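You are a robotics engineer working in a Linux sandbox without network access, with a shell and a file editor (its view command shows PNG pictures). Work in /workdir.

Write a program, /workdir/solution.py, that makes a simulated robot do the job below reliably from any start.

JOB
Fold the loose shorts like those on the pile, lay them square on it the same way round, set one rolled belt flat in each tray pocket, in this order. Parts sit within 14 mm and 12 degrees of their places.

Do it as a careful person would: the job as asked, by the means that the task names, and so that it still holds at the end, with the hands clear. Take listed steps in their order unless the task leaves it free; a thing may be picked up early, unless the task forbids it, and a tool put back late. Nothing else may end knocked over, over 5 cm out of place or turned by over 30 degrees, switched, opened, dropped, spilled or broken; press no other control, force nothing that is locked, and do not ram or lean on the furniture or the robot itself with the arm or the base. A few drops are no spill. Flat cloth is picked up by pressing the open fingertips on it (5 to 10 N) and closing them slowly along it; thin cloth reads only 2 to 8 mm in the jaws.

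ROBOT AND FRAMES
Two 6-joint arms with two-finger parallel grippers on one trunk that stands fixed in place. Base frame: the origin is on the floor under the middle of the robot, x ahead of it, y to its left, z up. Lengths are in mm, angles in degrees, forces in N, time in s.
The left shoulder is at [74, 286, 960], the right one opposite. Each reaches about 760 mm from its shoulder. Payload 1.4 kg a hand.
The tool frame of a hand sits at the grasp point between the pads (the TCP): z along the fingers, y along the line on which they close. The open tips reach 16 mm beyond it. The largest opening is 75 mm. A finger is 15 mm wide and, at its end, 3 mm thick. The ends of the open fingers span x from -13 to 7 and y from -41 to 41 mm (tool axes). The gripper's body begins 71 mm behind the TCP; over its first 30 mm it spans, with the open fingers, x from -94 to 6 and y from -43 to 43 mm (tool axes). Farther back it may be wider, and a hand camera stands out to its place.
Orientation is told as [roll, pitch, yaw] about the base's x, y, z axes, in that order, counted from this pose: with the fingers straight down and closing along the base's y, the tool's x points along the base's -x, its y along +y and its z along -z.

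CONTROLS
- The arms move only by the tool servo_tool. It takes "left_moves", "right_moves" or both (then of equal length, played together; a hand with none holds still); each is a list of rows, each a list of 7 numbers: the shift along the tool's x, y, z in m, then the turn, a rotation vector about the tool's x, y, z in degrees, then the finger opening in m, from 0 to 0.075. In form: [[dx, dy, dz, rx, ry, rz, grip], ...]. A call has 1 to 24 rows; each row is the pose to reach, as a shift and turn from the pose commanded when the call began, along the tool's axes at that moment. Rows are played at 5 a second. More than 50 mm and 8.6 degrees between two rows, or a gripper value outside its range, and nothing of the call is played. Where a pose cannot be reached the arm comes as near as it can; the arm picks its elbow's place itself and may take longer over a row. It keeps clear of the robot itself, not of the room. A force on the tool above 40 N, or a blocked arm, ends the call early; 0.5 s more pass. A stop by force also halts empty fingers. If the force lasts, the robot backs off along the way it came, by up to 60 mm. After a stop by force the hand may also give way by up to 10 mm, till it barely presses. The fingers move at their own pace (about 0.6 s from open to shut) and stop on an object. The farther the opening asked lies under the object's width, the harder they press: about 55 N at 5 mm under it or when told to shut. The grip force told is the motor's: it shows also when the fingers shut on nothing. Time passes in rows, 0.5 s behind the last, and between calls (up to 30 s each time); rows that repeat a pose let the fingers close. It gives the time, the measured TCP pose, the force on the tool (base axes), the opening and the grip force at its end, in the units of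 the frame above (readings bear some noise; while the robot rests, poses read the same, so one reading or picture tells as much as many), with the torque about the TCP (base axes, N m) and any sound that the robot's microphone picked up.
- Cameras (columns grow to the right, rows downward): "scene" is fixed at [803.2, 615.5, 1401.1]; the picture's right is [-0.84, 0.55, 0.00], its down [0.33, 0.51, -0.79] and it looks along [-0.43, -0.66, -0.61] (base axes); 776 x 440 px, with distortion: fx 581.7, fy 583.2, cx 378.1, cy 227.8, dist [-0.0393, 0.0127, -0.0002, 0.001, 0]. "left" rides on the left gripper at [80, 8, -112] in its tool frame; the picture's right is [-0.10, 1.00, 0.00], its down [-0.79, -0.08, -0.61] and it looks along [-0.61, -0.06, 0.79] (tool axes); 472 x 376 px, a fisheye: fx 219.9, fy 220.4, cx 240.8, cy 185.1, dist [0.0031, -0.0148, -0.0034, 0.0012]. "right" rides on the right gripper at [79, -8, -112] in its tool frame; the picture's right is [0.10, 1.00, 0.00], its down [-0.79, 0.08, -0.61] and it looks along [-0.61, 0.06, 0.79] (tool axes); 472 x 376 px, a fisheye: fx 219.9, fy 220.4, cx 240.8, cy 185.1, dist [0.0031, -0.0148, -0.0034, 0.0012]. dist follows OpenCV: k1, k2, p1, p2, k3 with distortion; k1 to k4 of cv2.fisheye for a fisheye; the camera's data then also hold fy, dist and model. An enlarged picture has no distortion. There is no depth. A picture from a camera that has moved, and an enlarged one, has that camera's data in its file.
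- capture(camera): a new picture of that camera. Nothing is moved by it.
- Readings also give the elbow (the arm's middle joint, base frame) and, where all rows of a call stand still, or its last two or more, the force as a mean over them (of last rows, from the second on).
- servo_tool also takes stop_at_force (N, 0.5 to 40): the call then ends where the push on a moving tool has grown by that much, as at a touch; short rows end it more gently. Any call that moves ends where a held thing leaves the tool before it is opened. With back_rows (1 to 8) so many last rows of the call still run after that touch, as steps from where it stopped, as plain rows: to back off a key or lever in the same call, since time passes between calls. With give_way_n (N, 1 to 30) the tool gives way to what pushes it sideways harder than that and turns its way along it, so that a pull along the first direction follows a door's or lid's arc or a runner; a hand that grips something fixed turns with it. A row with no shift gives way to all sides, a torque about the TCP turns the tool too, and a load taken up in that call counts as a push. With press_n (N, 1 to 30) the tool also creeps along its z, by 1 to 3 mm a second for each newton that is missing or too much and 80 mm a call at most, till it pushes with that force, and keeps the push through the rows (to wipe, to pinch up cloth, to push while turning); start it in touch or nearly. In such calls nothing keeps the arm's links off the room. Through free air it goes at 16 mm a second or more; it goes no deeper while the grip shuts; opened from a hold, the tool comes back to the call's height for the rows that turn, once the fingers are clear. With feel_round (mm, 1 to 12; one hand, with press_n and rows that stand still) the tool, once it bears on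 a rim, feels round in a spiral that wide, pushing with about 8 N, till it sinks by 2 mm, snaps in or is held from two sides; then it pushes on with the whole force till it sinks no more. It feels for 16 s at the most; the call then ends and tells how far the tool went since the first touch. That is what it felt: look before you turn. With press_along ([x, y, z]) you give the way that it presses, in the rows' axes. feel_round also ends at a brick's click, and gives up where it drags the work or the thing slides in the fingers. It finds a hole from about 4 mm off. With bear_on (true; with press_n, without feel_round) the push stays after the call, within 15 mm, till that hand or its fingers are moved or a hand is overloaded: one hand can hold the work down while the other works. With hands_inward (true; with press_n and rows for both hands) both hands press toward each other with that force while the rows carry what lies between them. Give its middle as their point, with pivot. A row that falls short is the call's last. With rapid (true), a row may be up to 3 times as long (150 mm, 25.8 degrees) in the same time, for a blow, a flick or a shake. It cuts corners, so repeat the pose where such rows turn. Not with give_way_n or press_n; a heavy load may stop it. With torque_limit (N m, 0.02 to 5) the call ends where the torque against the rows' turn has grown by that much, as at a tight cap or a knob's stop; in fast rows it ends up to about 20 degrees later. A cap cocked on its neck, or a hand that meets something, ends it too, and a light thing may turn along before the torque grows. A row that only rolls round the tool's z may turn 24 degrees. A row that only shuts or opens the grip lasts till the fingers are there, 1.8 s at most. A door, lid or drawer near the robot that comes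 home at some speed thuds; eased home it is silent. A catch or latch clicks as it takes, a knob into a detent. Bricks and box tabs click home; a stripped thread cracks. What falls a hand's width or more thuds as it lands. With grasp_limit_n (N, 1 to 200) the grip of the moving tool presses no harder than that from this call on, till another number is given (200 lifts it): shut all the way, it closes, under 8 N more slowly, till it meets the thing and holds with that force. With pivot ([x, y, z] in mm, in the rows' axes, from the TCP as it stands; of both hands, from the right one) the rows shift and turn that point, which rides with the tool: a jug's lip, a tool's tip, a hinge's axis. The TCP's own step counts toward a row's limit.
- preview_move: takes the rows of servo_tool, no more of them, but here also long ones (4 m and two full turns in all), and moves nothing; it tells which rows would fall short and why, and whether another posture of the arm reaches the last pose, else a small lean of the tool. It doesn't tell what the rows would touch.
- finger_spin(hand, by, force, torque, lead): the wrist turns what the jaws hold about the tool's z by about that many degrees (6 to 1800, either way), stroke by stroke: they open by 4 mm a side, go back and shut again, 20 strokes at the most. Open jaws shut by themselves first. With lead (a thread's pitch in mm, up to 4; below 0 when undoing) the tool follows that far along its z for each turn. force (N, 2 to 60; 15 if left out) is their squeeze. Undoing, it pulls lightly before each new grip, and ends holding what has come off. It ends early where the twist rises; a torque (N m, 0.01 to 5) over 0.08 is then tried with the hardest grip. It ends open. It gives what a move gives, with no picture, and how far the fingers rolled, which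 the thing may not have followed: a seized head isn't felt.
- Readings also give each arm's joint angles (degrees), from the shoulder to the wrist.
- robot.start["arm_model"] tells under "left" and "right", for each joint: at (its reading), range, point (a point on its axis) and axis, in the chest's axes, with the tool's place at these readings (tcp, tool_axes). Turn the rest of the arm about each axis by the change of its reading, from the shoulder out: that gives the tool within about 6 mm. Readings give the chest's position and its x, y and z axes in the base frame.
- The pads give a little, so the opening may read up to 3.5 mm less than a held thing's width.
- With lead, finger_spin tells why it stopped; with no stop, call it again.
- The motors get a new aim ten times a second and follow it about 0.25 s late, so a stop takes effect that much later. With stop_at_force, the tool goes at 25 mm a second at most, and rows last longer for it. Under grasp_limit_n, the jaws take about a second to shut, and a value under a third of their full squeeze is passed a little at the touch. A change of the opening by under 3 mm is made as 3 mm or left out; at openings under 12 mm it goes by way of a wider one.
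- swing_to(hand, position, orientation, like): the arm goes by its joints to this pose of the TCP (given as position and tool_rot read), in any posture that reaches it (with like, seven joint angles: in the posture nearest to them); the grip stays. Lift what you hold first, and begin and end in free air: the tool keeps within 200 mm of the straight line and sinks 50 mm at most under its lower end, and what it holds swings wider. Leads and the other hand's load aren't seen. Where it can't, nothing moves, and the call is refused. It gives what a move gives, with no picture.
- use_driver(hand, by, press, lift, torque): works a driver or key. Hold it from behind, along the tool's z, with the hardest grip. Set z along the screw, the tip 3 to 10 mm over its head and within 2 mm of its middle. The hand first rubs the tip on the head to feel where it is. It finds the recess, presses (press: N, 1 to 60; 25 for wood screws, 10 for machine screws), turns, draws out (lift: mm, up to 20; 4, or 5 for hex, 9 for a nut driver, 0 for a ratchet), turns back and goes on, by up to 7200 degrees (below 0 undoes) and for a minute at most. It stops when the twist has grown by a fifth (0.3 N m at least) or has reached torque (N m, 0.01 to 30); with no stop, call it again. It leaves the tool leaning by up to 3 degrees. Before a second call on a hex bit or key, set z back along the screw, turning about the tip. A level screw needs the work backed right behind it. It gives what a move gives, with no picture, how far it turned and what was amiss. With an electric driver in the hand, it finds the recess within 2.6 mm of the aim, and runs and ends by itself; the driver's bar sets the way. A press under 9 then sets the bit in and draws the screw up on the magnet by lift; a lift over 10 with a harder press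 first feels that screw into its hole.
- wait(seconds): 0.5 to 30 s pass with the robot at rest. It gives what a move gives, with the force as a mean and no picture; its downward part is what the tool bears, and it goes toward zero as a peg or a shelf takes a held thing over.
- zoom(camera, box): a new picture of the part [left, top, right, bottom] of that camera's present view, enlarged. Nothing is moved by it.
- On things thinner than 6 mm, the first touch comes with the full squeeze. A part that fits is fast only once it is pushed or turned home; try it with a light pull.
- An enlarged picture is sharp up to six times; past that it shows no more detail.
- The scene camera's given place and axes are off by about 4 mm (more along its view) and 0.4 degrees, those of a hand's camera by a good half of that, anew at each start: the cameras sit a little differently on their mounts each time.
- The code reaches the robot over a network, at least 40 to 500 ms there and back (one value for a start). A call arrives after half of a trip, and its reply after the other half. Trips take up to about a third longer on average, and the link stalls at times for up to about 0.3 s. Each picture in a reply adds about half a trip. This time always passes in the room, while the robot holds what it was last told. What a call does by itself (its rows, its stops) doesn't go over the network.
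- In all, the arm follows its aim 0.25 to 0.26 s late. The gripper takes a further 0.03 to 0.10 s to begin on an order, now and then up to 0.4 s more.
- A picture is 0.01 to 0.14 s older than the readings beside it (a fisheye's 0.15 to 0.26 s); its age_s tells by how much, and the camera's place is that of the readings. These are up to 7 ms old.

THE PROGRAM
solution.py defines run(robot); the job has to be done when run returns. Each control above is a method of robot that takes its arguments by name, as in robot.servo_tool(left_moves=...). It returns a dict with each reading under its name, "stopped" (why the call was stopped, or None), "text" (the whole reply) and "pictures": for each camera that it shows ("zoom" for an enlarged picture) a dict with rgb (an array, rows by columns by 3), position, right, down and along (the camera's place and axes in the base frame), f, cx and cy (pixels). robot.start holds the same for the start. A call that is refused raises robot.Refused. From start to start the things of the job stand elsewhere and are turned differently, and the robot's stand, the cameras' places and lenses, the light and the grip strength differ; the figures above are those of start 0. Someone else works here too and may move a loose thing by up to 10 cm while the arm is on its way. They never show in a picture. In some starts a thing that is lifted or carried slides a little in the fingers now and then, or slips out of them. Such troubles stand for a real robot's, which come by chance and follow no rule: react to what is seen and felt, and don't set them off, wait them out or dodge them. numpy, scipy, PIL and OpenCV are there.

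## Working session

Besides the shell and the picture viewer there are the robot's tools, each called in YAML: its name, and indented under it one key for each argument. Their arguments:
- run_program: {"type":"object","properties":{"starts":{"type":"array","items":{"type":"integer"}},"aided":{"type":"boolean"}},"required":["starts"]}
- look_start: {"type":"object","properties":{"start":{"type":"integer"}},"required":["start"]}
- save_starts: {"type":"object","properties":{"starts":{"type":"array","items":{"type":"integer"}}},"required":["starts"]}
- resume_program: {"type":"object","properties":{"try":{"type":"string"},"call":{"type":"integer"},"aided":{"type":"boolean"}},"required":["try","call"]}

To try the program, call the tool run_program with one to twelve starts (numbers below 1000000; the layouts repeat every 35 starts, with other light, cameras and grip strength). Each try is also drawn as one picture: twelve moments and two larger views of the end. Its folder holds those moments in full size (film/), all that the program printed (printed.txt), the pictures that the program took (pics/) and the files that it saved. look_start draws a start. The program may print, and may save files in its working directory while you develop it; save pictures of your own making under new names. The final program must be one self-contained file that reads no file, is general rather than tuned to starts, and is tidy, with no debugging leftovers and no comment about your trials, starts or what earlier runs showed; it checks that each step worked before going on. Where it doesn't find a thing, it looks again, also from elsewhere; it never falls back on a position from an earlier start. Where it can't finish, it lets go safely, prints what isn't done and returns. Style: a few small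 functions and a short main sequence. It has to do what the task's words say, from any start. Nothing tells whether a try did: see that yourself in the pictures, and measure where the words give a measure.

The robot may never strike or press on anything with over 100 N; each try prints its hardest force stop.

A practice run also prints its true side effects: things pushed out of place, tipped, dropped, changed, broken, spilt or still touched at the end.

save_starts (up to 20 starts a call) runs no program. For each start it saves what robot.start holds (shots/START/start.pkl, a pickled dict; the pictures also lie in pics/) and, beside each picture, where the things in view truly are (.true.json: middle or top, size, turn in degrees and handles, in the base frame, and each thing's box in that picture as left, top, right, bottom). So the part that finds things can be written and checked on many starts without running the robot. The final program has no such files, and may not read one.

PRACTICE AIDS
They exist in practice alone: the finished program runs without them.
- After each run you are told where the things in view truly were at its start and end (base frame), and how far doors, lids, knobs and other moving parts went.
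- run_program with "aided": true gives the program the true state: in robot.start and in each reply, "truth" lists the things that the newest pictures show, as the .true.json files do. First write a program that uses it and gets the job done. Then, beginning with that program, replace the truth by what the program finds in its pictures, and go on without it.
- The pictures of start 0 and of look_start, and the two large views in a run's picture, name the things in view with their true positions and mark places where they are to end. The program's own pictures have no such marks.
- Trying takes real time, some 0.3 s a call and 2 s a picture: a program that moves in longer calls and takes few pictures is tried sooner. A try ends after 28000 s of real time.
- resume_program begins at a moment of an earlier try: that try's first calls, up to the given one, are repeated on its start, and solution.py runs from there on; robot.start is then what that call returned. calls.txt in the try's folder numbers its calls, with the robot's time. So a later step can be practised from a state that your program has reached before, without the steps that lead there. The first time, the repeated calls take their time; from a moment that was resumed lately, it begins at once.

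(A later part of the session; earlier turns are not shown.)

```bash
cd /workdir; ls; wc -l src/*; cat mk.py; cat src/a_core.py
```

```text
__pycache__
an1.py
an2.py
an3.py
an4.py
an5.py
cam.py
coll.py
design.py
dev.py
e1.py
e10.py
e11.py
e12.py
e13.py
e14.py
e15.py
e16.py
e17.py
e18.py
e19.py
e2.py
e20.py
e21.py
e22.py
e23.py
e24.py
e25.py
e26.py
e27.py
e28.py
e29.py
e3.py
e30.py
e31.py
e32.py
e33.py
e34.py
e35.py
e36.py
e37.py
e38.py
e39.py
e4.py
e40.py
e5.py
e6.py
e7.py
e8.py
e9.py
ed1.py
ed2.py
ed3.py
ev.py
hv.py
kin.py
lay.py
lg.sh
lib0.py
lib1.py
mk.py
mk.sh
mkposes.py
mont.py
mv.py
off.py
or.py
or2.py
ov.py
pics
pv.py
reach.py
runs
sh.sh
shots
sm.sh
solution.py
src
src_061
src_063
src_064
src_075
src_077
src_078
src_088
src_092
src_093
start0
sv.py
t1.py
t10.py
t11.py
t12.py
t13.py
t14.py
t15.py
t16.py
t17.py
t18.py
t19.py
t2.py
t20.py
t21.py
t22.py
t23.py
t24.py
t25.py
t26.py
t27.py
t28.py
t29.py
t3.py
t30.py
t31.py
t32.py
t33.py
t34.py
t35.py
t36.py
t37.py
t38.py
t39.py
t4.py
t40.py
t41.py
t42.py
t42b.py
t43.py
t44.py
t45.py
t46.py
t47.py
t48.py
t49.py
t5.py
t50.py
t51.py
t52.py
t53.py
t54.py
t55.py
t56.py
t57.py
t6.py
t60.py
t61.py
t62.py
t63.py
t64.py
t65.py
t66.py
t67.py
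t68.py
t69.py
t7.py
t70.py
t71.py
t72.py
t73.py
t74.py
t8.py
t9.py
tr.py
tv.py
v
var.sh
vw.py
x1.py
x10.py
x11.py
x12.py
x13.py
x13.tpl
x14.py
x15.py
x2.py
x3.py
x4.py
x5.py
x6.py
x7.py
x8.py
x9.py
  400 src/a_core.py
  206 src/b_things.py
  407 src/c_parts.py
  433 src/d_cloth.py
  156 src/e_pile.py
   32 src/f_main.py
 1634 total
#!/usr/bin/env python3
# mk.py exp.py [runs stage [from]]
import sys,glob,pickle,zlib,base64
st={};fr=None
if len(sys.argv)>2:
    for name in sys.argv[2].split(','):
        R=[r for r in glob.glob(f'runs/{name}*') if r.endswith(name) or '_' not in name][0];calls=[l.split() for l in open(R+'/calls.txt')];fr=sys.argv[3]
        S=[s for s in pickle.load(open(R+'/states.pkl','rb')) if s[0]==fr][-1];st[S[1]]=base64.b64encode(zlib.compress(S[2])).decode()
        print(R,'call',max([int(l[0]) for l in calls if float(l[1])<=S[1]+0.05]),'t',S[1])
    if len(sys.argv)>4: fr=sys.argv[4]
src='\n\n'.join(open(f).read() for f in sorted(glob.glob('src/[a-z]_*.py')))
open('solution.py','w').write(src if sys.argv[1]=='final' else src+open('dev.py').read()+f'STATE={st!r}\nFROM={fr!r}\n'+open(sys.argv[1]).read())
"""Fold the shorts, lay them on the pile, then set one belt in each tray pocket.

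Lengths are in mm, angles in degrees and forces in N, all in the base frame.
"""
from itertools import product

import cv2
import numpy as np
from scipy.interpolate import CubicSpline
from scipy.optimize import least_squares, linear_sum_assignment
from scipy.spatial.transform import Rotation

TABLE = 740.0
UP = np.array([0.0, 0.0, 1.0])
DOWN = np.diag([-1.0, 1.0, -1.0])
TIP = 16.0  # from the TCP to the fingertips
CAMERA = np.array([80, 0, -112])  # in the tool frame


class Trouble(Exception):
    """A step that could not be done."""


# ---------------------------------------------------------------- geometry

def turn(axis, angle):
    return Rotation.from_euler(axis, angle, degrees=True).as_matrix()


def spin(vector):
    return Rotation.from_rotvec(vector, degrees=True).as_matrix()


def twist(matrix):
    return Rotation.from_matrix(matrix).as_rotvec(degrees=True)


def frame(position, rotation):
    return np.vstack([np.c_[rotation, position], [0, 0, 0, 1]])


def way(heading):
    """The level unit vector of a heading."""
    return np.array([np.cos(np.radians(heading)), np.sin(np.radians(heading)), 0.0])


def heading_of(vector):
    return np.degrees(np.arctan2(vector[1], vector[0]))


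def wrap(angle, period=360):
    return (angle + period / 2) % period - period / 2


def at(point, z=TABLE):
    return np.array([point[0], point[1], z], float)


def apart(a, b):
    return np.hypot(a[0] - b[0], a[1] - b[1])


def tool(heading, tilt, roll=0):
    """Fingers down, then tilted forward along the heading and rolled."""
    return turn('z', heading) @ turn('y', -tilt) @ DOWN @ turn('z', roll)


def tips_at(point, rotation):
    """The pose that puts the lowest edge of the shut fingertips at the point."""
    return point - TIP * rotation[:, 2] + 3 * abs(rotation[2, 0]) * UP, rotation


# ---------------------------------------------------------------- arms

class Arm:
    """Kinematics of one arm, with the errors of its readings."""
    STIFFNESS = np.radians([80, 80, 80, 10, 10, 10])  # N m per degree
    MARGINS = np.array([[3, 3, 25, 4, 8, 3], [-3, -3, -6, -4, -8, -3]]).T

    def __init__(self, model, chest):
        used = [i for i, (low, high) in enumerate(model['range']) if high > low]
        self.used, self.zero = used, np.array(model['at'])[used]
        self.limits = np.array(model['range'])[used] + self.MARGINS
        self.points = np.array(model['point'])[used] + chest
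        self.axes = np.array(model['axis'])[used]
        self.axes /= np.linalg.norm(self.axes, axis=1)[:, None]
        self.screws = np.zeros((6, 4, 4))
        self.screws[:, :3, :3] = np.cross(np.eye(3), self.axes[:, None])
        self.screws[:, :3, 3] = np.cross(self.points, self.axes)
        self.tool = frame(np.add(model['tcp'], chest), spin(twist(np.transpose(model['tool_axes']))))
        self.base = self.points[0]
        self.errors = np.zeros(15)  # joint offsets, joint sag per N m, shift of the whole arm

    def forward(self, q):
        """Tool frame, joint axes and points on them, for one or many postures."""
        a = np.radians(q - self.zero)[..., None, None]
        links = np.eye(4) + np.sin(a) * self.screws + (1 - np.cos(a)) * (self.screws @ self.screws)
        for i in range(1, 6):
            links[..., i, :, :] = links[..., i - 1, :, :] @ links[..., i, :, :]
        axes = (links[..., :3, :3] @ self.axes[..., None])[..., 0]
        points = (links[..., :3, :3] @ self.points[..., None])[..., 0] + links[..., :3, 3]
        return links[..., 5, :, :] @ self.tool, axes, points

    def weight_torques(self, q):
        pose, axes, points = self.forward(q)
        joints = np.moveaxis(points, -2, 0)
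        masses = [(2, (joints[1] + joints[2]) / 2, 1.3), (3, (joints[2] + joints[3]) / 2, 1.0),
                  (4, joints[4], 0.45), (6, (pose @ [6, 0, -110, 1])[..., :3], 0.86)]
        return sum((np.arange(6) < carriers) * -9.81e-3 * kg
                   * np.cross(axes, middle[..., None, :] - points)[..., 2]
                   for carriers, middle, kg in masses)

    def play(self, q):
        """How far the joints truly lie from their readings."""
        return self.errors[:6] + self.errors[6:12] * self.weight_torques(q)

    def correction(self, q):
        """The transform from poses as read to true poses."""
        change = self.forward(q + self.play(q))[0] @ np.linalg.inv(self.forward(q)[0])
        return frame(self.errors[12:], np.eye(3)) @ change

    def solve(self, position, rotation, q):
        """True joint angles at the position, turned as near to the rotation as the limits allow."""
        low, high = (self.limits + self.play(q)[:, None]).T
        q, position = np.clip(q, low, high), position - self.errors[12:]
        for _ in range(60):
            pose, axes, points = self.forward(q)
            miss = np.r_[position - pose[:3, 3], 25 * np.radians(twist(rotation @ pose[:3, :3].T))]
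            jacobian = np.r_[np.cross(axes, pose[:3, 3] - points).T, 25 * axes.T]
            free = np.ones(6, bool)
            for _ in range(3):
                part = jacobian * free
                step = np.degrees(np.linalg.solve(part.T @ part + 20 * np.eye(6), part.T @ miss))
                free &= ~((q <= low) & (step < 0) | (q >= high) & (step > 0))
            q, before = np.clip(q + step / max(1, abs(step).max() / 10), low, high), q
            if abs(q - before).max() < 0.05:
                break
        return q

    def command(self, q, push):
        """The pose to order so that the arm stands at q and pushes down with that force, clear of its stand."""
        pose, axes, points = self.forward(q)
        lever = (pose @ [0, 0, TIP, 1])[:3] - points
        bend = -push * np.cross(axes, lever)[:, 2] / 1000 / self.STIFFNESS
        pose = self.forward(q - self.play(q) + bend)[0]
        x, _, z, _ = pose @ [*CAMERA, 1]
        pose[0, 3] += max(0, min(194 - x, 3 * (895 - z)))
        return pose

    def bearing(self, point):
        return heading_of(point[:2] - self.base[:2])

    def radius(self, point):
        return apart(point, self.base)

    def posture(self, position, rotation):
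        facing = self.bearing(position) * self.axes[0, 2]
        return self.solve(position, rotation, np.array([facing, 30, 70, 40, 90, 0]))

    def shortfall(self, position, rotation):
        """How far a pose is out of reach, in mm plus degrees."""
        pose = self.forward(self.posture(position, rotation))[0]
        return (np.linalg.norm(pose[:3, 3] + self.errors[12:] - position)
                + np.linalg.norm(twist(rotation @ pose[:3, :3].T)))

    def stretch(self, position, rotation):
        """By how many degrees the elbow is straighter than keeps the arm steady in the air."""
        return max(0, 52 - self.posture(position, rotation)[2])

    def tilt_for(self, point, least=10):
        """The outward tilt of the fingers that reaches a point on the table."""
        radii, tilts = [330, 450, 510, 570, 630, 690, 730, 750], [-20, 0, 12, 25, 38, 52, 62, 74]
        return max(least, np.interp(self.radius(point), radii, tilts))


class Hand(Arm):
    """An arm with what it has been told."""

    def __init__(self, name, start):
        super().__init__(start['arm_model'][name], np.array(start['chest position']))
        self.name, self.side = name, 1 if name == 'left' else -1
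        self.trim, self.load, self.grip = np.zeros(3), 0.0, 75.0
        self.read(start)
        self.restart()

    def read(self, reply):
        self.q = np.array(reply[self.name + '_joint angles'])[self.used]
        rotation = turn('xyz', reply[self.name + '_tool_rot']) @ DOWN
        self.reading = frame(reply[self.name + '_position'], rotation)
        self.width = reply[self.name + '_gripper_width']

    def pose(self):
        pose = self.correction(self.q) @ self.reading
        return pose[:3, 3], pose[:3, :3]

    def restart(self):
        """Plan on from where the hand stands."""
        self.goal, self.push, self.trim = self.pose(), 0.0, np.zeros(3)
        self.ordered = self.forward(self.q)[0]

    def lifted(self):
        """A place above the things on the table, drawn in if the elbow would be too straight there."""
        position = at(self.goal[0], max(self.goal[0][2], 930))
        return position - min(3 * self.stretch(position, self.goal[1]), 60) * way(self.bearing(position))

    def rows(self, path):
        """servo_tool rows for a list of (position, rotation, opening, push)."""
        q, start, rows = self.q, self.ordered, []
        for position, rotation, grip, push in path:
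            q = self.solve(position + self.trim, rotation, q)
            step = np.linalg.inv(self.ordered) @ self.command(q, push)
            shift, roll = step[:3, 3], twist(step[:3, :3])
            share = 1 / max(1, np.linalg.norm(shift) / 49.5, np.linalg.norm(roll) / 8.5)
            self.ordered = self.ordered @ frame(shift * share, spin(roll * share))
            row = np.linalg.inv(start) @ self.ordered
            rows.append([*(row[:3, 3] / 1000).tolist(), *twist(row[:3, :3]).tolist(), float(grip) / 1000])
            self.goal, self.grip, self.push = (position, rotation), grip, push
        return rows


def between(a, b, share):
    """A path point part of the way from a to b."""
    rotation = a[1] @ spin(twist(a[1].T @ b[1]) * share)
    return (a[0] + (b[0] - a[0]) * share, rotation, *(np.add(a[2:], np.subtract(b[2:], a[2:]) * share)))


def waypoints(hand, targets, push):
    """Targets are (position, rotation[, opening]); None keeps the value before."""
    points = [(*hand.goal, hand.grip, hand.push)]
    for target in targets if isinstance(targets, list) else [targets]:
        given = (*target, None)[:3]
        points.append((*(old if new is None else np.asarray(new, float)
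                         for old, new in zip(points[-1], given)), push - hand.load))
    return points


class Rig:
    """The robot: two hands and three cameras."""

    def __init__(self, robot):
        self.robot = robot
        self.left, self.right = self.hands = Hand('left', robot.start), Hand('right', robot.start)
        self.mounts = {name: np.zeros(6) for name in ('left', 'right', 'scene')}
        self.scores, self.wood = np.zeros(48), {}

    def call(self, control, **arguments):
        reply = getattr(self.robot, control)(**arguments)
        for hand in self.hands:
            if hand.name + '_position' in reply:
                hand.read(reply)
        return reply

    def move(self, targets, step=44, rows=1, hold=0, push=0, load=None):
        """Take each hand through its targets, in step. Tells whether all rows were played."""
        for hand in targets:
            hand.load = hand.load if load is None else load
        points = [waypoints(hand, targets[hand], push) for hand in targets]
        path = []
        for start, end in zip(zip(*points), list(zip(*points))[1:]):
            count = max(max(np.linalg.norm(b[0] - a[0]) / step, np.linalg.norm(twist(a[1].T @ b[1])) / 7.8)
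                        for a, b in zip(start, end))
            count = max(rows, int(np.ceil(count)))
            path += [[between(a, b, (i + 1) / count) for a, b in zip(start, end)] for i in range(count)]
        path += path[-1:] * hold
        for first in range(0, len(path), 24):
            part = zip(targets, zip(*path[first:first + 24]))
            reply = self.call('servo_tool', **{hand.name + '_moves': hand.rows(own) for hand, own in part})
            if reply['stopped'] or any('out of reach' in key for key in reply):
                for hand in targets:
                    hand.restart()
                return False
        return True

    def settle(self, *hands, within=2.0):
        """Order away what the soft joints leave between the hands and their goals."""
        for _ in range(3):
            misses = [hand.goal[0] - hand.pose()[0] for hand in hands]
            if np.linalg.norm(misses, axis=1).max() < within:
                return
            for hand, miss in zip(hands, misses):
                hand.trim = np.clip(hand.trim + 0.8 * miss, -40, 40)
            self.move({hand: (None, None) for hand in hands}, rows=2)

    def swing(self, hand, q):
        """Go to true joint angles by the joints, which also renews the ordered pose."""
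        pose = hand.command(q, 0)
        like = np.zeros(7)
        like[hand.used] = q
        angles = Rotation.from_matrix(pose[:3, :3] @ DOWN).as_euler('xyz', degrees=True)
        try:
            reply = self.call('swing_to', hand=hand.name, position=pose[:3, 3].tolist(),
                              orientation=angles.tolist(), like=like.tolist())
        except self.robot.Refused:
            return False
        hand.restart()
        if not reply['stopped']:
            goal = hand.forward(q)[0]
            hand.ordered, hand.goal = pose, (goal[:3, 3] + hand.errors[12:], goal[:3, :3])
        return not reply['stopped']

    def rest(self, *hands):
        """Lift the hands and swing them aside, out of each other's way."""
        self.move({hand: (hand.lifted(), None) for hand in hands}, load=0)
        for hand in hands:
            heading = 45 if hand is self.left else -25
            pose = at(hand.base + 330 * way(heading), 1080), tool(heading, 25)
            if not self.swing(hand, hand.posture(*pose)):
                self.move({hand: pose})

    def look(self, hand=None):
        """A picture from a hand's camera or from the scene camera, taken once the arms are still."""
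        name = hand.name if hand else 'scene'
        for _ in range(6):
            before = np.array([each.q for each in self.hands])
            self.call('wait', seconds=0.5)
            if abs(before - [each.q for each in self.hands]).max() < 1:
                break
        view = View(self, hand, self.call('capture', camera=name)['pictures'][name])
        if name not in self.wood:
            self.wood[name] = view.wood_colour()
        return view


# ---------------------------------------------------------------- pictures

class View:
    """A picture with its camera's corrected place."""

    def __init__(self, rig, hand, picture):
        self.rig, self.hand, self.name = rig, hand, hand.name if hand else 'scene'
        self.rgb, self.dist = picture['rgb'], picture.get('dist')
        self.fisheye = picture.get('model') == 'fisheye'
        self.focus = np.array([picture['f'], picture.get('fy', picture['f'])])
        self.centre = np.array([picture['cx'], picture['cy']])
        self.told = frame(picture['position'], np.transpose([picture[key] for key in ('right', 'down', 'along')]))
        self.q, self.opening = (hand.q, hand.width) if hand else (None, None)
        self.correct()

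    def correct(self):
        mount = self.rig.mounts[self.name]
        pose = self.told @ frame(mount[3:], spin(mount[:3]))
        if self.hand:
            pose = self.hand.correction(self.q) @ pose
        self.eye, self.axes = pose[:3, 3], pose[:3, :3]

    def bend(self, radius):
        """The lens's radial factor."""
        k = np.zeros(4) if self.dist is None else self.dist
        terms = k if self.fisheye else k[:2]
        return 1 + sum(term * radius ** (2 * i + 2) for i, term in enumerate(terms))

    def pixels(self, points):
        local = (np.asarray(points, float) - self.eye) @ self.axes
        side = np.hypot(local[..., 0], local[..., 1]) + 1e-9
        radius = np.arctan2(side, local[..., 2])
        radius = np.minimum(radius, 1.4) if self.fisheye else np.tan(np.minimum(radius, 1.1))
        return local[..., :2] * (radius * self.bend(radius) / side)[..., None] * self.focus + self.centre

    def rays(self, pixels):
        flat = (np.asarray(pixels, float) - self.centre) / self.focus
        radius = seen = np.hypot(flat[..., 0], flat[..., 1]) + 1e-9
        for _ in range(6):
            radius = seen / self.bend(radius)
        angle = radius if self.fisheye else np.arctan(radius)
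        local = np.concatenate([flat * (np.sin(angle) / seen)[..., None], np.cos(angle)[..., None]], -1)
        return local @ self.axes.T

    def on_plane(self, pixels, z=TABLE):
        rays = self.rays(pixels)
        return self.eye + rays * ((z - self.eye[2]) / np.minimum(rays[..., 2:], -0.05))

    def clear(self, pixels):
        """Which pixels lie in the picture and beside the camera's own gripper."""
        u, v = pixels[..., 0], pixels[..., 1]
        height, width = self.rgb.shape[:2]
        inside = (u > 2) & (v > 2) & (u < width - 3) & (v < height - 3)
        if not self.fisheye:
            return inside
        across = abs(u - self.centre[0] + 3 - self.hand.side * 0.1 * (v - 160))
        gap = 0.8 * self.opening
        finger = (v > 142) & (across < gap + np.minimum(16 + 0.8 * (v - 148), 118 - 0.6 * gap))
        opening = (v < 255) & (across < gap - 18)
        return inside & (np.hypot(u - self.centre[0], v - self.centre[1]) < 228) & (~finger | opening)

    def logs(self):
        return np.log(cv2.GaussianBlur(self.rgb.astype(np.float32), (0, 0), 0.6) + 4)

    def wood_colour(self):
        """The colour of the bare table: the brighter part of what is seen in front of the robot."""
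        x, y = np.meshgrid(np.arange(330, 800, 8.0), np.arange(-300, 600, 8.0))
        pixels = self.pixels(np.dstack([x, y, 0 * x + TABLE]))
        u, v = pixels[self.clear(pixels)].astype(int).T
        colours = self.logs()[v, u]
        light = colours.mean(1)
        return np.median(colours[light > np.percentile(light, 85) - 0.25], axis=0)

    def colours(self):
        """Lightness, redness and yellowness, each as a log ratio to the bare table."""
        red, green, blue = np.moveaxis(self.logs() - self.rig.wood[self.name], 2, 0)
        return (red + green + blue) / 3, red - green, green - blue
```

```bash
cd /workdir; cat src/b_things.py
```

```text
# ---------------------------------------------------------------- belts and tray in pictures

BELT_TOP = TABLE + 36
TRAY_BOX = np.array([[x, y, z] for x in (-75, 75) for y in (-75, 75) for z in (TABLE, TABLE + 22)])
COMPASS = np.array([way(a)[:2] for a in range(0, 360, 10)])


class Grid:
    """A map of part of the table: rows run along x, columns along y."""

    def __init__(self, x_range, y_range, cell):
        self.origin, self.cell = np.array([x_range[0], y_range[0]], float), cell
        self.x, self.y = np.meshgrid(np.arange(*x_range, cell), np.arange(*y_range, cell), indexing='ij')

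    def sample(self, view, z):
        """The view's colours on a level plane, and where it sees that plane."""
        pixels = view.pixels(np.dstack([self.x, self.y, 0 * self.x + z])).astype(np.float32)
        maps = [cv2.remap(plane.astype(np.float32), pixels, None, cv2.INTER_LINEAR) for plane in view.colours()]
        steep = np.hypot(self.x - view.eye[0], self.y - view.eye[1]) < 2.6 * (view.eye[2] - z)
        return (*maps, view.clear(pixels) & steep)

    def points(self, cells):
        """Table coordinates of (column, row) cells."""
        return np.asarray(cells, float)[..., ::-1] * self.cell + self.origin

    def cells(self, points):
        return np.round((np.asarray(points)[..., :2] - self.origin) / self.cell)[..., ::-1].astype(np.int32)

    def fill(self, polygon):
        return cv2.fillPoly(np.zeros(self.x.shape, np.uint8), [self.cells(polygon)], 1) > 0

    def clearance(self, free):
        return cv2.distanceTransform(np.pad(free, 1).astype(np.uint8), cv2.DIST_L2, 5)[1:-1, 1:-1] * self.cell


BENCH = Grid((100, 1000), (-900, 1200), 2.0)


def outlines(mask, least=0):
    found = cv2.findContours(mask.astype(np.uint8), cv2.RETR_EXTERNAL, cv2.CHAIN_APPROX_NONE)[0]
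    return [contour[:, 0] for contour in found if cv2.contourArea(contour) >= least]


def disc(radius):
    x, y = np.ogrid[-int(radius):int(radius) + 1, -int(radius):int(radius) + 1]
    return (np.hypot(x, y) <= radius + 0.3).astype(np.uint8)


def closed(mask, radius):
    return cv2.morphologyEx(mask.astype(np.uint8), cv2.MORPH_CLOSE, disc(radius)) > 0


def opened(mask, radius):
    return cv2.morphologyEx(mask.astype(np.uint8), cv2.MORPH_OPEN, disc(radius)) > 0


def ring_mean(plane, inner, outer):
    x, y = np.ogrid[-outer:outer + 1, -outer:outer + 1]
    ring = ((np.hypot(x, y) >= inner) & (np.hypot(x, y) <= outer)).astype(np.float32)
    return cv2.filter2D(plane.astype(np.float32), -1, ring / ring.sum())


def find_belts(view, top=BELT_TOP):
    """The tops of the belts that lie flat: olive rings round a dark hole."""
    light, red, yellow, seen = BENCH.sample(view, top)
    olive = (red < -0.07) & (yellow - red > 0.04) & (light < -0.15) & seen
    hole = ring_mean(light, 6, 10) - ring_mean(light, 0, 3)
    share = ring_mean(olive, 5, 10)
    scores = np.where((share > 0.8) & (ring_mean(olive, 17, 19) < 0.5) & (hole > 0.15), hole + 4 * share, 0)
    tops = []
    while scores.max() > 0:
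        peak = np.unravel_index(scores.argmax(), scores.shape)
        near = tuple(slice(max(0, i - 4), i + 5) for i in peak)
        weights = np.maximum(hole[near] - hole[near].max() / 2, 0)
        tops.append(at([np.average(grid[near], weights=weights) for grid in (BENCH.x, BENCH.y)], top))
        scores[np.hypot(BENCH.x - tops[-1][0], BENCH.y - tops[-1][1]) < 45] = 0
    return tops


def fit_tray(view, outline):
    """Middle and heading of a tray whose silhouette is the outline, or None."""
    level = TRAY_BOX[:, 2].mean()
    seen = view.on_plane(outline, level)[:, :2]
    middle, size, angle = cv2.minAreaRect(seen.astype(np.float32))
    if min(size) < 110 or max(size) > 280:
        return None

    def misses(x):
        rays = TRAY_BOX @ turn('z', x[2]).T * [x[3], x[3], 1] + at(x, 0) - view.eye
        cast = view.eye + rays * (level - view.eye[2]) / rays[:, 2:]
        hidden = (cast[:, :2] @ COMPASS.T).max(0) - (seen @ COMPASS.T).max(0)
        return np.r_[np.where(hidden > 0, 2 * np.log1p(abs(hidden) / 2), hidden), 60 * (x[3] - 1)]

    fit = least_squares(misses, [*middle, angle, 1], x_scale=[1, 1, 1, 0.01], loss='soft_l1', max_nfev=25)
    good = abs(fit.x[3] - 1) < 0.18 and np.percentile(abs(fit.fun), 70) < 3.5
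    return (at(fit.x, level), fit.x[2]) if good and 100 < fit.x[0] < 950 else None


def find_trays(view):
    """The tray as [(middle, heading)] if the picture shows it whole."""
    _, red, yellow = view.colours()
    hulls = [cv2.convexHull(outline)[:, 0] for outline in outlines(closed((red > 0.2) & (yellow > -0.05), 2), 200)]
    fits = [fit_tray(view, hull) for hull in hulls if view.clear(hull).all() and view.rays(hull)[:, 2].max() < -0.3]
    return [fit for fit in fits if fit]


def gather(points, radius):
    """Middles of the clusters of points, the fullest first."""
    points, middles = np.array(points).reshape(-1, 3), []
    while len(points):
        near = np.linalg.norm(points[:, None] - points, axis=2) < radius
        middles.append(np.median(points[near[near.sum(1).argmax()]], axis=0))
        points = points[np.linalg.norm(points - middles[-1], axis=1) > max(radius, 40)]
    return middles


# ---------------------------------------------------------------- calibration

POSTURES = [(-39, -20, 150, -8, 47, -86), (-16, -15, 99, 31, 84, -83), (22, 7, 122, -4, 96, -76),
            (31, 3, 90, 72, 110, -47), (-8, 49, 44, 81, 82, -105), (-27, 29, 76, 79, 87, 7),
            (14, 47, 51, 54, 111, 38), (28, 0, 106, 54, 131, 75), (7, -2, 148, -28, 110, 100),
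            (6, 2, 103, 70, 88, 86), (-41, 13, 78, 58, 42, 53)]
ARM_SPREAD = [0.6, 0.8, 0.8, 2.5, 2.5, 2.5, 0.001, 0.05, 0.05, 0.15, 0.3, 0.3, 2.5, 2, 2.5]
SPREADS = np.array(2 * ARM_SPREAD + 2 * [0.25, 0.25, 0.25, 2, 2, 2] + [0.3, 0.3, 0.3, 4, 4, 6])


def set_errors(rig, scores):
    """Share out the errors, given in units of their spreads. Straight ahead, an arm is read almost truly."""
    rig.scores, values = scores, scores * SPREADS
    for hand, own in zip(rig.hands, values[:30].reshape(2, 15)):
        ahead = np.array([0, 25, 75, 80, 90, 0])
        moved = hand.forward(ahead + own[:6])[0] - hand.forward(ahead)[0]
        hand.errors = np.r_[own[:12], own[12:] - moved[:3, 3]]
    rig.mounts = dict(zip(('left', 'right', 'scene'), values[30:].reshape(3, 6)))


def sightings(views, marks, gate):
    """(view, index of the mark, ray in the camera's axes) for each belt or tray seen near a mark."""
    for view, points in views:
        for point in points:
            index = np.linalg.norm(marks - point, axis=1).argmin()
            if np.linalg.norm(marks[index] - point) < gate:
                ray = (point - view.eye) @ view.axes
                yield view, index, ray / np.linalg.norm(ray)


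def robust_fit(misses, x, weights, scale):
    """Gauss-Newton on rows of misses, heeding outliers less; weights hold x near zero."""
    for _ in range(3):
        miss = misses(x)
        slopes = np.stack([(misses(x + 1e-3 * unit) - miss) / 1e-3 for unit in np.eye(len(x))], -1)
        step = np.zeros(len(x))
        for _ in range(15):
            trust = 1 / (1 + ((miss + slopes @ step) ** 2).sum(1) / scale ** 2)
            normal = np.einsum('n,nki,nkj->ij', trust, slopes, slopes, optimize=True) + np.diag(weights)
            step = -np.linalg.solve(normal, np.einsum('n,nki,nk->i', trust, slopes, miss) + weights * x)
        x = x + step
    return x


def adjust(rig, marks, seen, scale):
    """Fit the errors of the arms and cameras, and the marks, to the sightings."""
    groups = []
    for hand in (*rig.hands, None):
        own = [(view.told, view.q, index, ray) for view, index, ray in seen if view.hand is hand]
        groups += [(hand, *map(np.array, zip(*own)))] if own else []

    def misses(x):
        set_errors(rig, x[:48])
        places, parts = marks + x[48:].reshape(-1, 2) @ np.eye(2, 3), []
        for hand, told, q, index, rays in groups:
            mount = rig.mounts[hand.name if hand else 'scene']
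            poses = told @ frame(mount[3:], spin(mount[:3]))
            poses = hand.correction(q) @ poses if hand else poses
            local = ((places[index] - poses[:, :3, 3])[:, None] @ poses[:, :3, :3])[:, 0]
            parts.append((local / np.linalg.norm(local, axis=1)[:, None] - rays) / 0.003)
        return np.vstack(parts)

    loose = np.zeros(2 * len(marks))
    x = robust_fit(misses, np.r_[rig.scores, loose], np.r_[np.ones(48), loose + 1e-5], scale)
    set_errors(rig, x[:48])
    return marks + x[48:].reshape(-1, 2) @ np.eye(2, 3)


def fit_views(rig, views, passes):
    """Adjust in passes of (gate, scale); gives the belts' places."""
    for gate, scale in passes:
        belts = [find_belts(view) for view in views]
        trays = [[middle for middle, _ in find_trays(view)] for view in views]
        trusted = 1 if gate > 40 and len(belts[0]) >= 3 else len(views)
        marks = np.array(gather(sum(belts[:trusted], []), gate / 2)[:4] + gather(sum(trays, []), gate)[:1])
        if len(marks) < 3:
            raise Trouble('the belts and the tray were not found')
        seen = list(sightings(zip(views, map(list.__add__, belts, trays)), marks, gate))
        marks = adjust(rig, marks, seen, scale)
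        for view in views:
            view.correct()
    return [mark for mark in marks if mark[2] == BELT_TOP]


def tour(rig, hand, middle):
    """Pictures of the things from many postures of one arm."""
    facing = np.clip(hand.bearing(middle), -50, 50) * hand.axes[0, 2]
    views = [rig.look(hand) for posture in POSTURES if rig.swing(hand, np.add(posture, [facing, 0, 0, 0, 0, 0]))]
    rig.rest(hand)
    return views
```

```bash
cd /workdir; cat src/c_parts.py
```

```text
# ---------------------------------------------------------------- the table

CORNERS = np.array([[1, 1, 0], [1, -1, 0], [-1, -1, 0], [-1, 1, 0]])
SEAM = np.array([[30, 215], [-100, 245], [-180, 278], [-330, 325], [-480, 325]])  # from the waist's middle, with room
REACHES = (655, 690)  # from an arm's base to a belt: with ease, and at most


class World:
    """What is known of the table and the things on it."""
    edge = free = None  # the x of the table's near edge; where on BENCH it is free
    belts = tray = home = None  # the belts' tops; the tray's (middle, heading) now and at first
    heap = pile = pile_area = pile_outline = None  # the loose shorts and the pile
    waist = spine = half = packet = tow = None  # what each step of the folding leaves for the next


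def square(middle, heading, half):
    return at(middle) + half * CORNERS @ turn('z', heading).T


def distances(point):
    return np.hypot(BENCH.x - point[0], BENCH.y - point[1])


def cheapest(costs, allowed, z):
    best = np.unravel_index(np.where(allowed, costs, np.inf).argmin(), costs.shape)
    return np.array([BENCH.x[best], BENCH.y[best], z])


def aim(hand, point, distance):
    """A pose with the fingers pointing at the point, from as nearly above as the arm gets."""
    rotations = [tool(hand.bearing(point), tilt) for tilt in range(10, 70, 5)]
    poses = [(point - distance * rotation[:, 2], rotation) for rotation in rotations]
    return next((pose for pose in poses if hand.shortfall(*pose) + hand.stretch(*pose) < 3), None) or aim(
        hand, at(hand.base + 0.9 * (point - hand.base), point[2]), distance)


def peek(rig, hand, point, distance=170):
    rig.move({hand: aim(hand, point, distance)}, hold=1)
    return rig.look(hand)


def search(rig, point, distances):
    """Views of a point from the right hand, then of the table from the scene camera and from the hand."""
    for distance in distances:
        yield peek(rig, rig.right, point, distance)
    rig.rest(*rig.hands)
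    yield rig.look()
    for y in (-500, -300, -100, 100):
        yield peek(rig, rig.right, at((520, y)), 330)


def vote(views, z, test):
    """Where on a level plane most views, the nearer ones counting more, pass a colour test."""
    passed = total = 1e-30
    for view in views:
        *colours, seen = BENCH.sample(view, z)
        weight = seen * (1 if view.hand else 16) / np.hypot(distances(view.eye), view.eye[2] - z) ** 4
        passed, total = passed + weight * test(*colours), total + weight
    return (passed - 1e-30) / total


def is_wood(light, red, yellow):
    return (red + yellow > -0.13) & (red < 0.09) & (abs(yellow) < 0.13) & (light > -0.6)


def is_cloth(light, red, yellow):
    """Clearly bluer than grey, or a paler sheen right beside that."""
    blue = -red - yellow
    typical = np.median(np.r_[blue[(blue > 0.52) & (light > -1.6)], 0.65])
    sure = opened((cv2.blur(blue, (3, 3)) > 0.75 * typical) & (yellow < -0.15), 2)
    return (cv2.dilate(sure.astype(np.uint8), disc(4)) > 0) & (blue > 0.45 * typical)


def sight_tray(views, near):
    """The tray's middle and heading; of its four like headings, the one nearest to near."""
    trays = [tray for view in views for tray in find_trays(view)]
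    if not trays:
        return None
    middle = gather([place for place, _ in trays], 10)[0]
    turns = [heading for place, heading in trays if apart(place, middle) < 15]
    heading = np.degrees(np.angle(np.exp(4j * np.radians(turns)).sum())) / 4
    return middle, near + wrap(heading - near, 90)


def map_table(world, views):
    """Where the table is free, or will be once the belts, the tray and the heap are moved."""
    wood = vote(views, TABLE + 8, is_wood) > 0.6
    rows = wood[:, (BENCH.y[0] > -200) & (BENCH.y[0] < 500)].mean(1)
    world.edge = BENCH.x[np.argmax(rows > 0.5), 0]
    cloth = opened(vote(views, TABLE + 8, is_cloth) > 0.3, 10)
    loose = BENCH.fill(square(*world.tray, 90)) | (BENCH.clearance(~cloth) < 40)
    for belt in world.belts:
        loose |= distances(belt) < 45
    taken = ~(wood | loose) & (BENCH.x > world.edge + 20)
    taken &= opened(taken, 4) | (BENCH.clearance(~loose) > 30)
    taken = cv2.morphologyEx(taken.astype(np.uint8), cv2.MORPH_CLOSE, np.ones((1, 101), np.uint8))
    world.free = ~closed(taken, 12) & (BENCH.x > world.edge + 20) & (BENCH.y > BENCH.y.min())


def survey(rig, world):
    """Calibrate the arms and cameras on the belts and the tray, and map the table."""
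    rig.move({hand: (None, None, 0) for hand in rig.hands})
    rig.rest(*rig.hands)
    views = [rig.look()]
    things = find_belts(views[0]) + [middle for middle, _ in find_trays(views[0])]
    middle = np.median(things, axis=0) if things else at((500, 0))
    for hand in rig.hands[::-1]:
        views += tour(rig, hand, middle)
    for y in (middle[1] - 250, -650):
        place = np.array([400, y, 1080])
        rig.move({rig.right: (place, tool(rig.right.bearing(place), 0))})
        views.append(rig.look(rig.right))
    world.belts = fit_views(rig, views, [(70, 8), (24, 3), (14, 1.5)])
    world.tray = world.home = sight_tray(views, 0)
    if len(world.belts) < 4 or not world.tray:
        raise Trouble('the four belts and the tray were not all found')
    map_table(world, views)


def filling_place(hand, world):
    """Where the tray can be filled: at home, or a straight push short of it. Gives the push too."""
    middle, heading = world.home
    pushes = sorted(heading + 90 * np.arange(-2, 3), key=lambda push: abs(wrap(push - hand.bearing(middle))))[:2]
    for reach, short, push in product(REACHES, [0, *range(20, 200, 5)], pushes):
        place = middle - short * way(push)
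        if (max(map(hand.radius, square(place, heading, 36))) < reach + 12 * (short == 0)
                and (short == 0 or world.free[BENCH.fill(square(place, heading, 80))].all())):
            return place, push
    raise Trouble('the tray stands out of reach')


def tray_spot(hand, world, area):
    """Where the tray can wait beside the area, or None."""
    if not area[BENCH.fill(square(*world.tray, 78))].any():
        return world.tray
    room = cv2.erode((world.free & ~area).astype(np.uint8), np.ones((81, 81), np.uint8)) > 0
    room &= (abs(BENCH.y - world.waist[1] + 350) < 150) & (distances(hand.base) < 715)
    if room.any():
        costs = distances(hand.base) - 5 * np.minimum(BENCH.clearance(room), 16)
        return cheapest(costs, room, TABLE), world.tray[1] - wrap(world.tray[1], 90)


def belt_spots(hand, world, barred, reach):
    """Where the belts in the barred part of the table can wait outside it, or None."""
    radii, room = distances(hand.base), BENCH.clearance(world.free)
    beside = BENCH.clearance(~barred)
    usable = (room > 50) & (beside > 30) & (radii > 280) & (radii < reach)
    places, spots = list(world.belts), {}
    for i in sorted(range(4), key=lambda i: hand.radius(places[i])):
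        if beside[tuple(BENCH.cells(places[i])[::-1])] < 26:
            allowed = usable & np.all([distances(place) > 82 for place in places[:i] + places[i + 1:]], axis=0)
            if not allowed.any():
                return None
            places[i] = spots[i] = cheapest(radii - 0.4 * BENCH.y - 5 * np.minimum(room, 68), allowed, BELT_TOP)
    return spots


def lay_area(waist, margin=0):
    """The table that the spread shorts take up, with a margin on their right for the hand."""
    right = SEAM * [1, -1] - margin * np.outer([0.4, 0.6, 1, 1, 1], [0, 1])
    return BENCH.fill(np.r_[SEAM, right[::-1]] + waist[:2])


def plan_table(hand, world):
    """Choose where the shorts are spread out. Gives the waiting places of the tray and the belts."""
    fixed = ~world.free & (BENCH.x > world.edge + 110)
    for y in range(int(np.clip(world.pile[1] - 470, 0, 120)), 201, 10):
        world.waist = at((690 + 0.075 * y, y))
        if (lay_area(world.waist, 30) & fixed & (BENCH.y < y)).sum() < 25:
            break
    trays = [world.home, (filling_place(hand, world)[0], world.home[1])]
    for margin, reach in product((45, 20, 0), REACHES):
        spot = tray_spot(hand, world, lay_area(world.waist, margin))
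        if spot:
            barred = np.any([BENCH.fill(square(*tray, 92)) for tray in trays + [spot]], axis=0)
            barred |= lay_area(world.waist, margin + 20) | (BENCH.y > world.waist[1])
            spots = belt_spots(hand, world, barred, reach)
            if spots is not None:
                return spot, spots
    raise Trouble('there is no room to spread out the shorts')


# ---------------------------------------------------------------- handling the belts and the tray

def strain(hand, world, pose):
    """Zero for a pose in reach that keeps the hand off the robot's base and its camera off the things."""
    camera, wrist = pose[0] + pose[1] @ CAMERA, pose[0] - 200 * pose[1][:, 2]
    crowded = camera[2] < TABLE + 58 and (any(apart(belt, camera) < 60 for belt in world.belts)
                                          or not world.free[distances(camera) < 35].all())
    return (max(0, hand.shortfall(*pose) - 2) + hand.stretch(pose[0] + 65 * UP, pose[1]) / 10
            + max(0, 205 - min(wrist[0], camera[0])) + max(0, TABLE + (58 if crowded else 20) - camera[2]))


def lower(rig, hand, pose, opening=None, fully=True):
    """Come down on a pose from straight above; fully, also by what the joints' friction holds back."""
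    position, rotation = pose
    if not rig.move({hand: [(position + 65 * UP, rotation, opening), (position + 24 * UP, None)]}, hold=1):
        return False
    rig.settle(hand, within=1.5)
    arrived = rig.move({hand: pose}, rows=3, hold=1)
    above = hand.pose()[0][2] - position[2]
    if arrived and fully and above > 3:
        hand.trim[2] -= min(above, 10)
        return rig.move({hand: pose}, rows=2, hold=1)
    return arrived


def rise(rig, hand, height=65, opening=None):
    """Open or shut the fingers, then go straight up."""
    if opening is not None:
        rig.move({hand: (None, None, opening)})
    risen = rig.move({hand: (hand.goal[0] + height * UP, None)}, rows=3)
    hand.trim = np.zeros(3)
    return risen


def sight_belt(rig, world, index):
    """Look for one belt from above its last known place, then from farther off."""
    others = world.belts[:index] + world.belts[index + 1:]
    for view in search(rig, world.belts[index], (170, 320)):
        found = [belt for belt in find_belts(view) if all(apart(belt, other) > 30 for other in others)]
        if found:
            return min(found, key=lambda belt: apart(belt, world.belts[index]))
    raise Trouble('a belt was lost from sight')


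def belt_grip(hand, world, top, tilt):
    """(strain, pose) of the easiest grip on a flat belt at that tilt."""
    grips = []
    for swing in (0, -45, 45, -90, 90):
        heading = hand.bearing(top) + swing
        pose = tips_at(top + 5 * way(heading) - 15 * UP, tool(heading, tilt))
        grips.append((strain(hand, world, pose) + abs(swing) / 45, pose))
        if grips[0][0] == 0 or hand.radius(top) > 400:
            break
    return min(grips, key=lambda grip: grip[0])


def belt_poses(hand, world, start, goal):
    """Poses for taking a belt and setting it down, as like in tilt as can be."""
    tilts = np.arange(0, 56, 5)
    picks, places = ([belt_grip(hand, world, top, tilt) for tilt in tilts] for top in (start, goal))
    costs = [[3 * (pick[0] + place[0]) for place in places] for pick in picks]
    costs += abs(tilts[:, None] - tilts) + 0.1 * abs(tilts - 30)
    i, j = np.unravel_index(costs.argmin(), costs.shape)
    return picks[i][1], places[j][1]


def carry_belt(rig, hand, world, index, goal):
    """One try at setting a belt down with its top at the goal."""
    pick, place = belt_poses(hand, world, world.belts[index], goal)
    held = lower(rig, hand, pick, 75) and rise(rig, hand, opening=0) and 46 < hand.width < 62
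    if held:
        held = lower(rig, hand, place) and 46 < hand.width < 62
        world.belts[index] = goal if held else at(hand.pose()[0], BELT_TOP)
    rise(rig, hand, opening=63 if held and goal[2] > BELT_TOP else 75)
    if not held:
        rig.rest(hand)


def set_aside(rig, hand, world, index):
    """Carry a belt to free table that both hands reach easily."""
    room = BENCH.clearance(world.free & ~BENCH.fill(square(*world.tray, 90)))
    for other in world.belts:
        room = np.minimum(room, distances(other) - 30)
    reaches = np.maximum(distances(rig.left.base), distances(rig.right.base))
    carry_belt(rig, hand, world, index, cheapest(reaches, (room > 70) & (BENCH.x > 400), BELT_TOP))


def over_tray(world, index):
    return abs((world.belts[index] - world.tray[0]) @ turn('z', world.tray[1]))[:2].max() < 85


def bring_belt(rig, world, index, goal):
    """Find a belt afresh and, unless it is at the goal, try once to carry it there. Tells whether it was."""
    for _ in range(3):
        known, world.belts[index] = world.belts[index], sight_belt(rig, world, index)
        if apart(world.belts[index], known) < 12:
            break
    if goal[2] == BELT_TOP and apart(world.belts[index], goal) < 12:
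        return True
    if rig.right.radius(world.belts[index]) > REACHES[1]:
        rig.rest(rig.right)
        set_aside(rig, rig.left, world, index)
        rig.rest(rig.left)
    elif goal[2] > BELT_TOP and over_tray(world, index):  # it leans on a wall, and comes flat only on the table
        set_aside(rig, rig.right, world, index)
    else:
        carry_belt(rig, rig.right, world, index, goal)
    return False


def check_tray(rig, world):
    """Look for the tray till it is seen where it was last known. Gives that view."""
    for _ in range(4):
        looks = ((view, sight_tray([view], world.tray[1])) for view in search(rig, world.tray[0], (300, 380)))
        view, tray = next((look for look in looks if look[1]), (None, None))
        if tray is None:
            break
        known, world.tray = world.tray, tray
        if apart(known[0], tray[0]) < 12:
            return view
    raise Trouble('the tray was lost from sight')


def tray_poses(hand, world, goal):
    """Poses for holding the tray by a wall or a divider, where it stands and at the goal."""
    options = []
    for quarter in range(0, 360, 90):
        if abs(wrap(world.tray[1] + quarter - hand.bearing(world.tray[0]))) < 70:
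            for side, tilt in product((0, 73, -73), range(25, 56, 5)):
                poses = [tips_at(at(middle, TABLE + 9) + turn('z', heading + quarter) @ [-38, side, 0],
                                 tool(heading + quarter, tilt)) for middle, heading in (world.tray, goal)]
                options.append((sum(strain(hand, world, pose) for pose in poses) + abs(side) / 40 + tilt / 50, poses))
    return min(options, key=lambda option: option[0])[1]


def move_tray(rig, world, goal):
    """Carry the empty tray till it is seen at the goal."""
    hand = rig.right
    for _ in range(6):
        check_tray(rig, world)
        if apart(world.tray[0], goal[0]) < 8 and abs(world.tray[1] - goal[1]) < 5:
            return
        pick, place = tray_poses(hand, world, goal)
        held = lower(rig, hand, pick, 34) and rise(rig, hand, opening=0) and hand.width > 0.5
        if held:
            held = lower(rig, hand, place)
            world.tray = at(goal[0] + hand.pose()[0] - place[0]), goal[1]
        rise(rig, hand, opening=30)
        if not held:
            rig.rest(hand)
    raise Trouble('the tray could not be moved')


def push_tray(rig, world, heading):
    """Slide the filled tray along the heading to its home, with the open fingers on its near wall."""
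    hand, ends = rig.right, [world.tray[0] - 95 * way(heading), world.home[0] - 80 * way(heading)]
    options = [[tips_at(at(end, TABLE + 6), tool(heading, tilt)) for end in ends] for tilt in range(25, 56, 5)]
    start, end = min(options, key=lambda poses: sum(strain(hand, world, pose) for pose in poses))
    if lower(rig, hand, start, 75) and rig.move({hand: end}, step=10, hold=1):
        rig.settle(hand)
        rig.move({hand: (end[0] - 15 * way(heading), None)}, rows=2)
        world.tray = world.home
    rise(rig, hand)


def clear_table(rig, world):
    """Set the belts and the tray aside, to make room for the shorts."""
    spot, spots = plan_table(rig.right, world)
    for index, goal in spots.items():
        if not any(bring_belt(rig, world, index, goal) for _ in range(6)):
            raise Trouble('a belt could not be set aside')
    if spot is not world.tray:
        move_tray(rig, world, spot)
    rig.rest(rig.right)


def check_pockets(rig, world):
    """Look at the tray. Gives its empty pockets and the indices of the belts that are in none."""
    found = find_belts(check_tray(rig, world), BELT_TOP + 4)
    pockets, axes = [at(pocket, BELT_TOP + 4) for pocket in square(*world.tray, 36)], turn('z', world.tray[1])
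    seated = [pocket for pocket in pockets if any(abs((belt - pocket) @ axes).max() < 10 for belt in found)]
    gaps = np.reshape([apart(belt, pocket) for belt in world.belts for pocket in seated], (4, -1))
    matches = dict(zip(*linear_sum_assignment(gaps)))
    for index, pocket in matches.items():
        world.belts[index] = seated[pocket]
    return [pocket for pocket in pockets if not any(pocket is other for other in seated)], set(range(4)) - set(matches)


def raised_belts(rig, world):
    """The belts in the tray that stand higher than the others, as views from left and right show."""
    hand, eyes, places = rig.right, [], []
    position, rotation = aim(hand, world.tray[0], 270)
    for side in (-1, 1):
        rig.move({hand: (position + 130 * side * rotation[:, 1] - 20 * way(hand.bearing(position)), rotation)}, hold=1)
        view = rig.look(hand)
        found = find_belts(view, BELT_TOP + 4)
        eyes.append(view.eye)
        places.append([next((top for top in found if apart(top, belt) < 25), np.nan * UP) for belt in world.belts])
    base = eyes[1] - eyes[0]
    heights = np.subtract(*places) @ base / (base @ base) * (eyes[0][2] - BELT_TOP)
    return np.flatnonzero(heights > np.sort(heights)[1] + 4.5).tolist()


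def fill_tray(rig, world):
    """Bring the tray back and set a belt flat in each pocket, the far ones first."""
    hand = rig.right
    place, heading = filling_place(hand, world)
    move_tray(rig, world, (place, world.home[1]))
    for _ in range(16):
        empty, loose = check_pockets(rig, world)
        raised = [] if empty else raised_belts(rig, world)
        if empty:
            index = max(loose, key=lambda i: (over_tray(world, i), hand.radius(world.belts[i])))
            bring_belt(rig, world, index, max(empty, key=hand.radius))
        elif raised:
            set_aside(rig, hand, world, raised[0])
        else:
            break
    else:
        raise Trouble('not every pocket has its belt')
    for _ in range(3):
        if (world.home[0] - world.tray[0]) @ way(heading) > 12:
            push_tray(rig, world, heading)
            check_tray(rig, world)
    rig.rest(hand)
```

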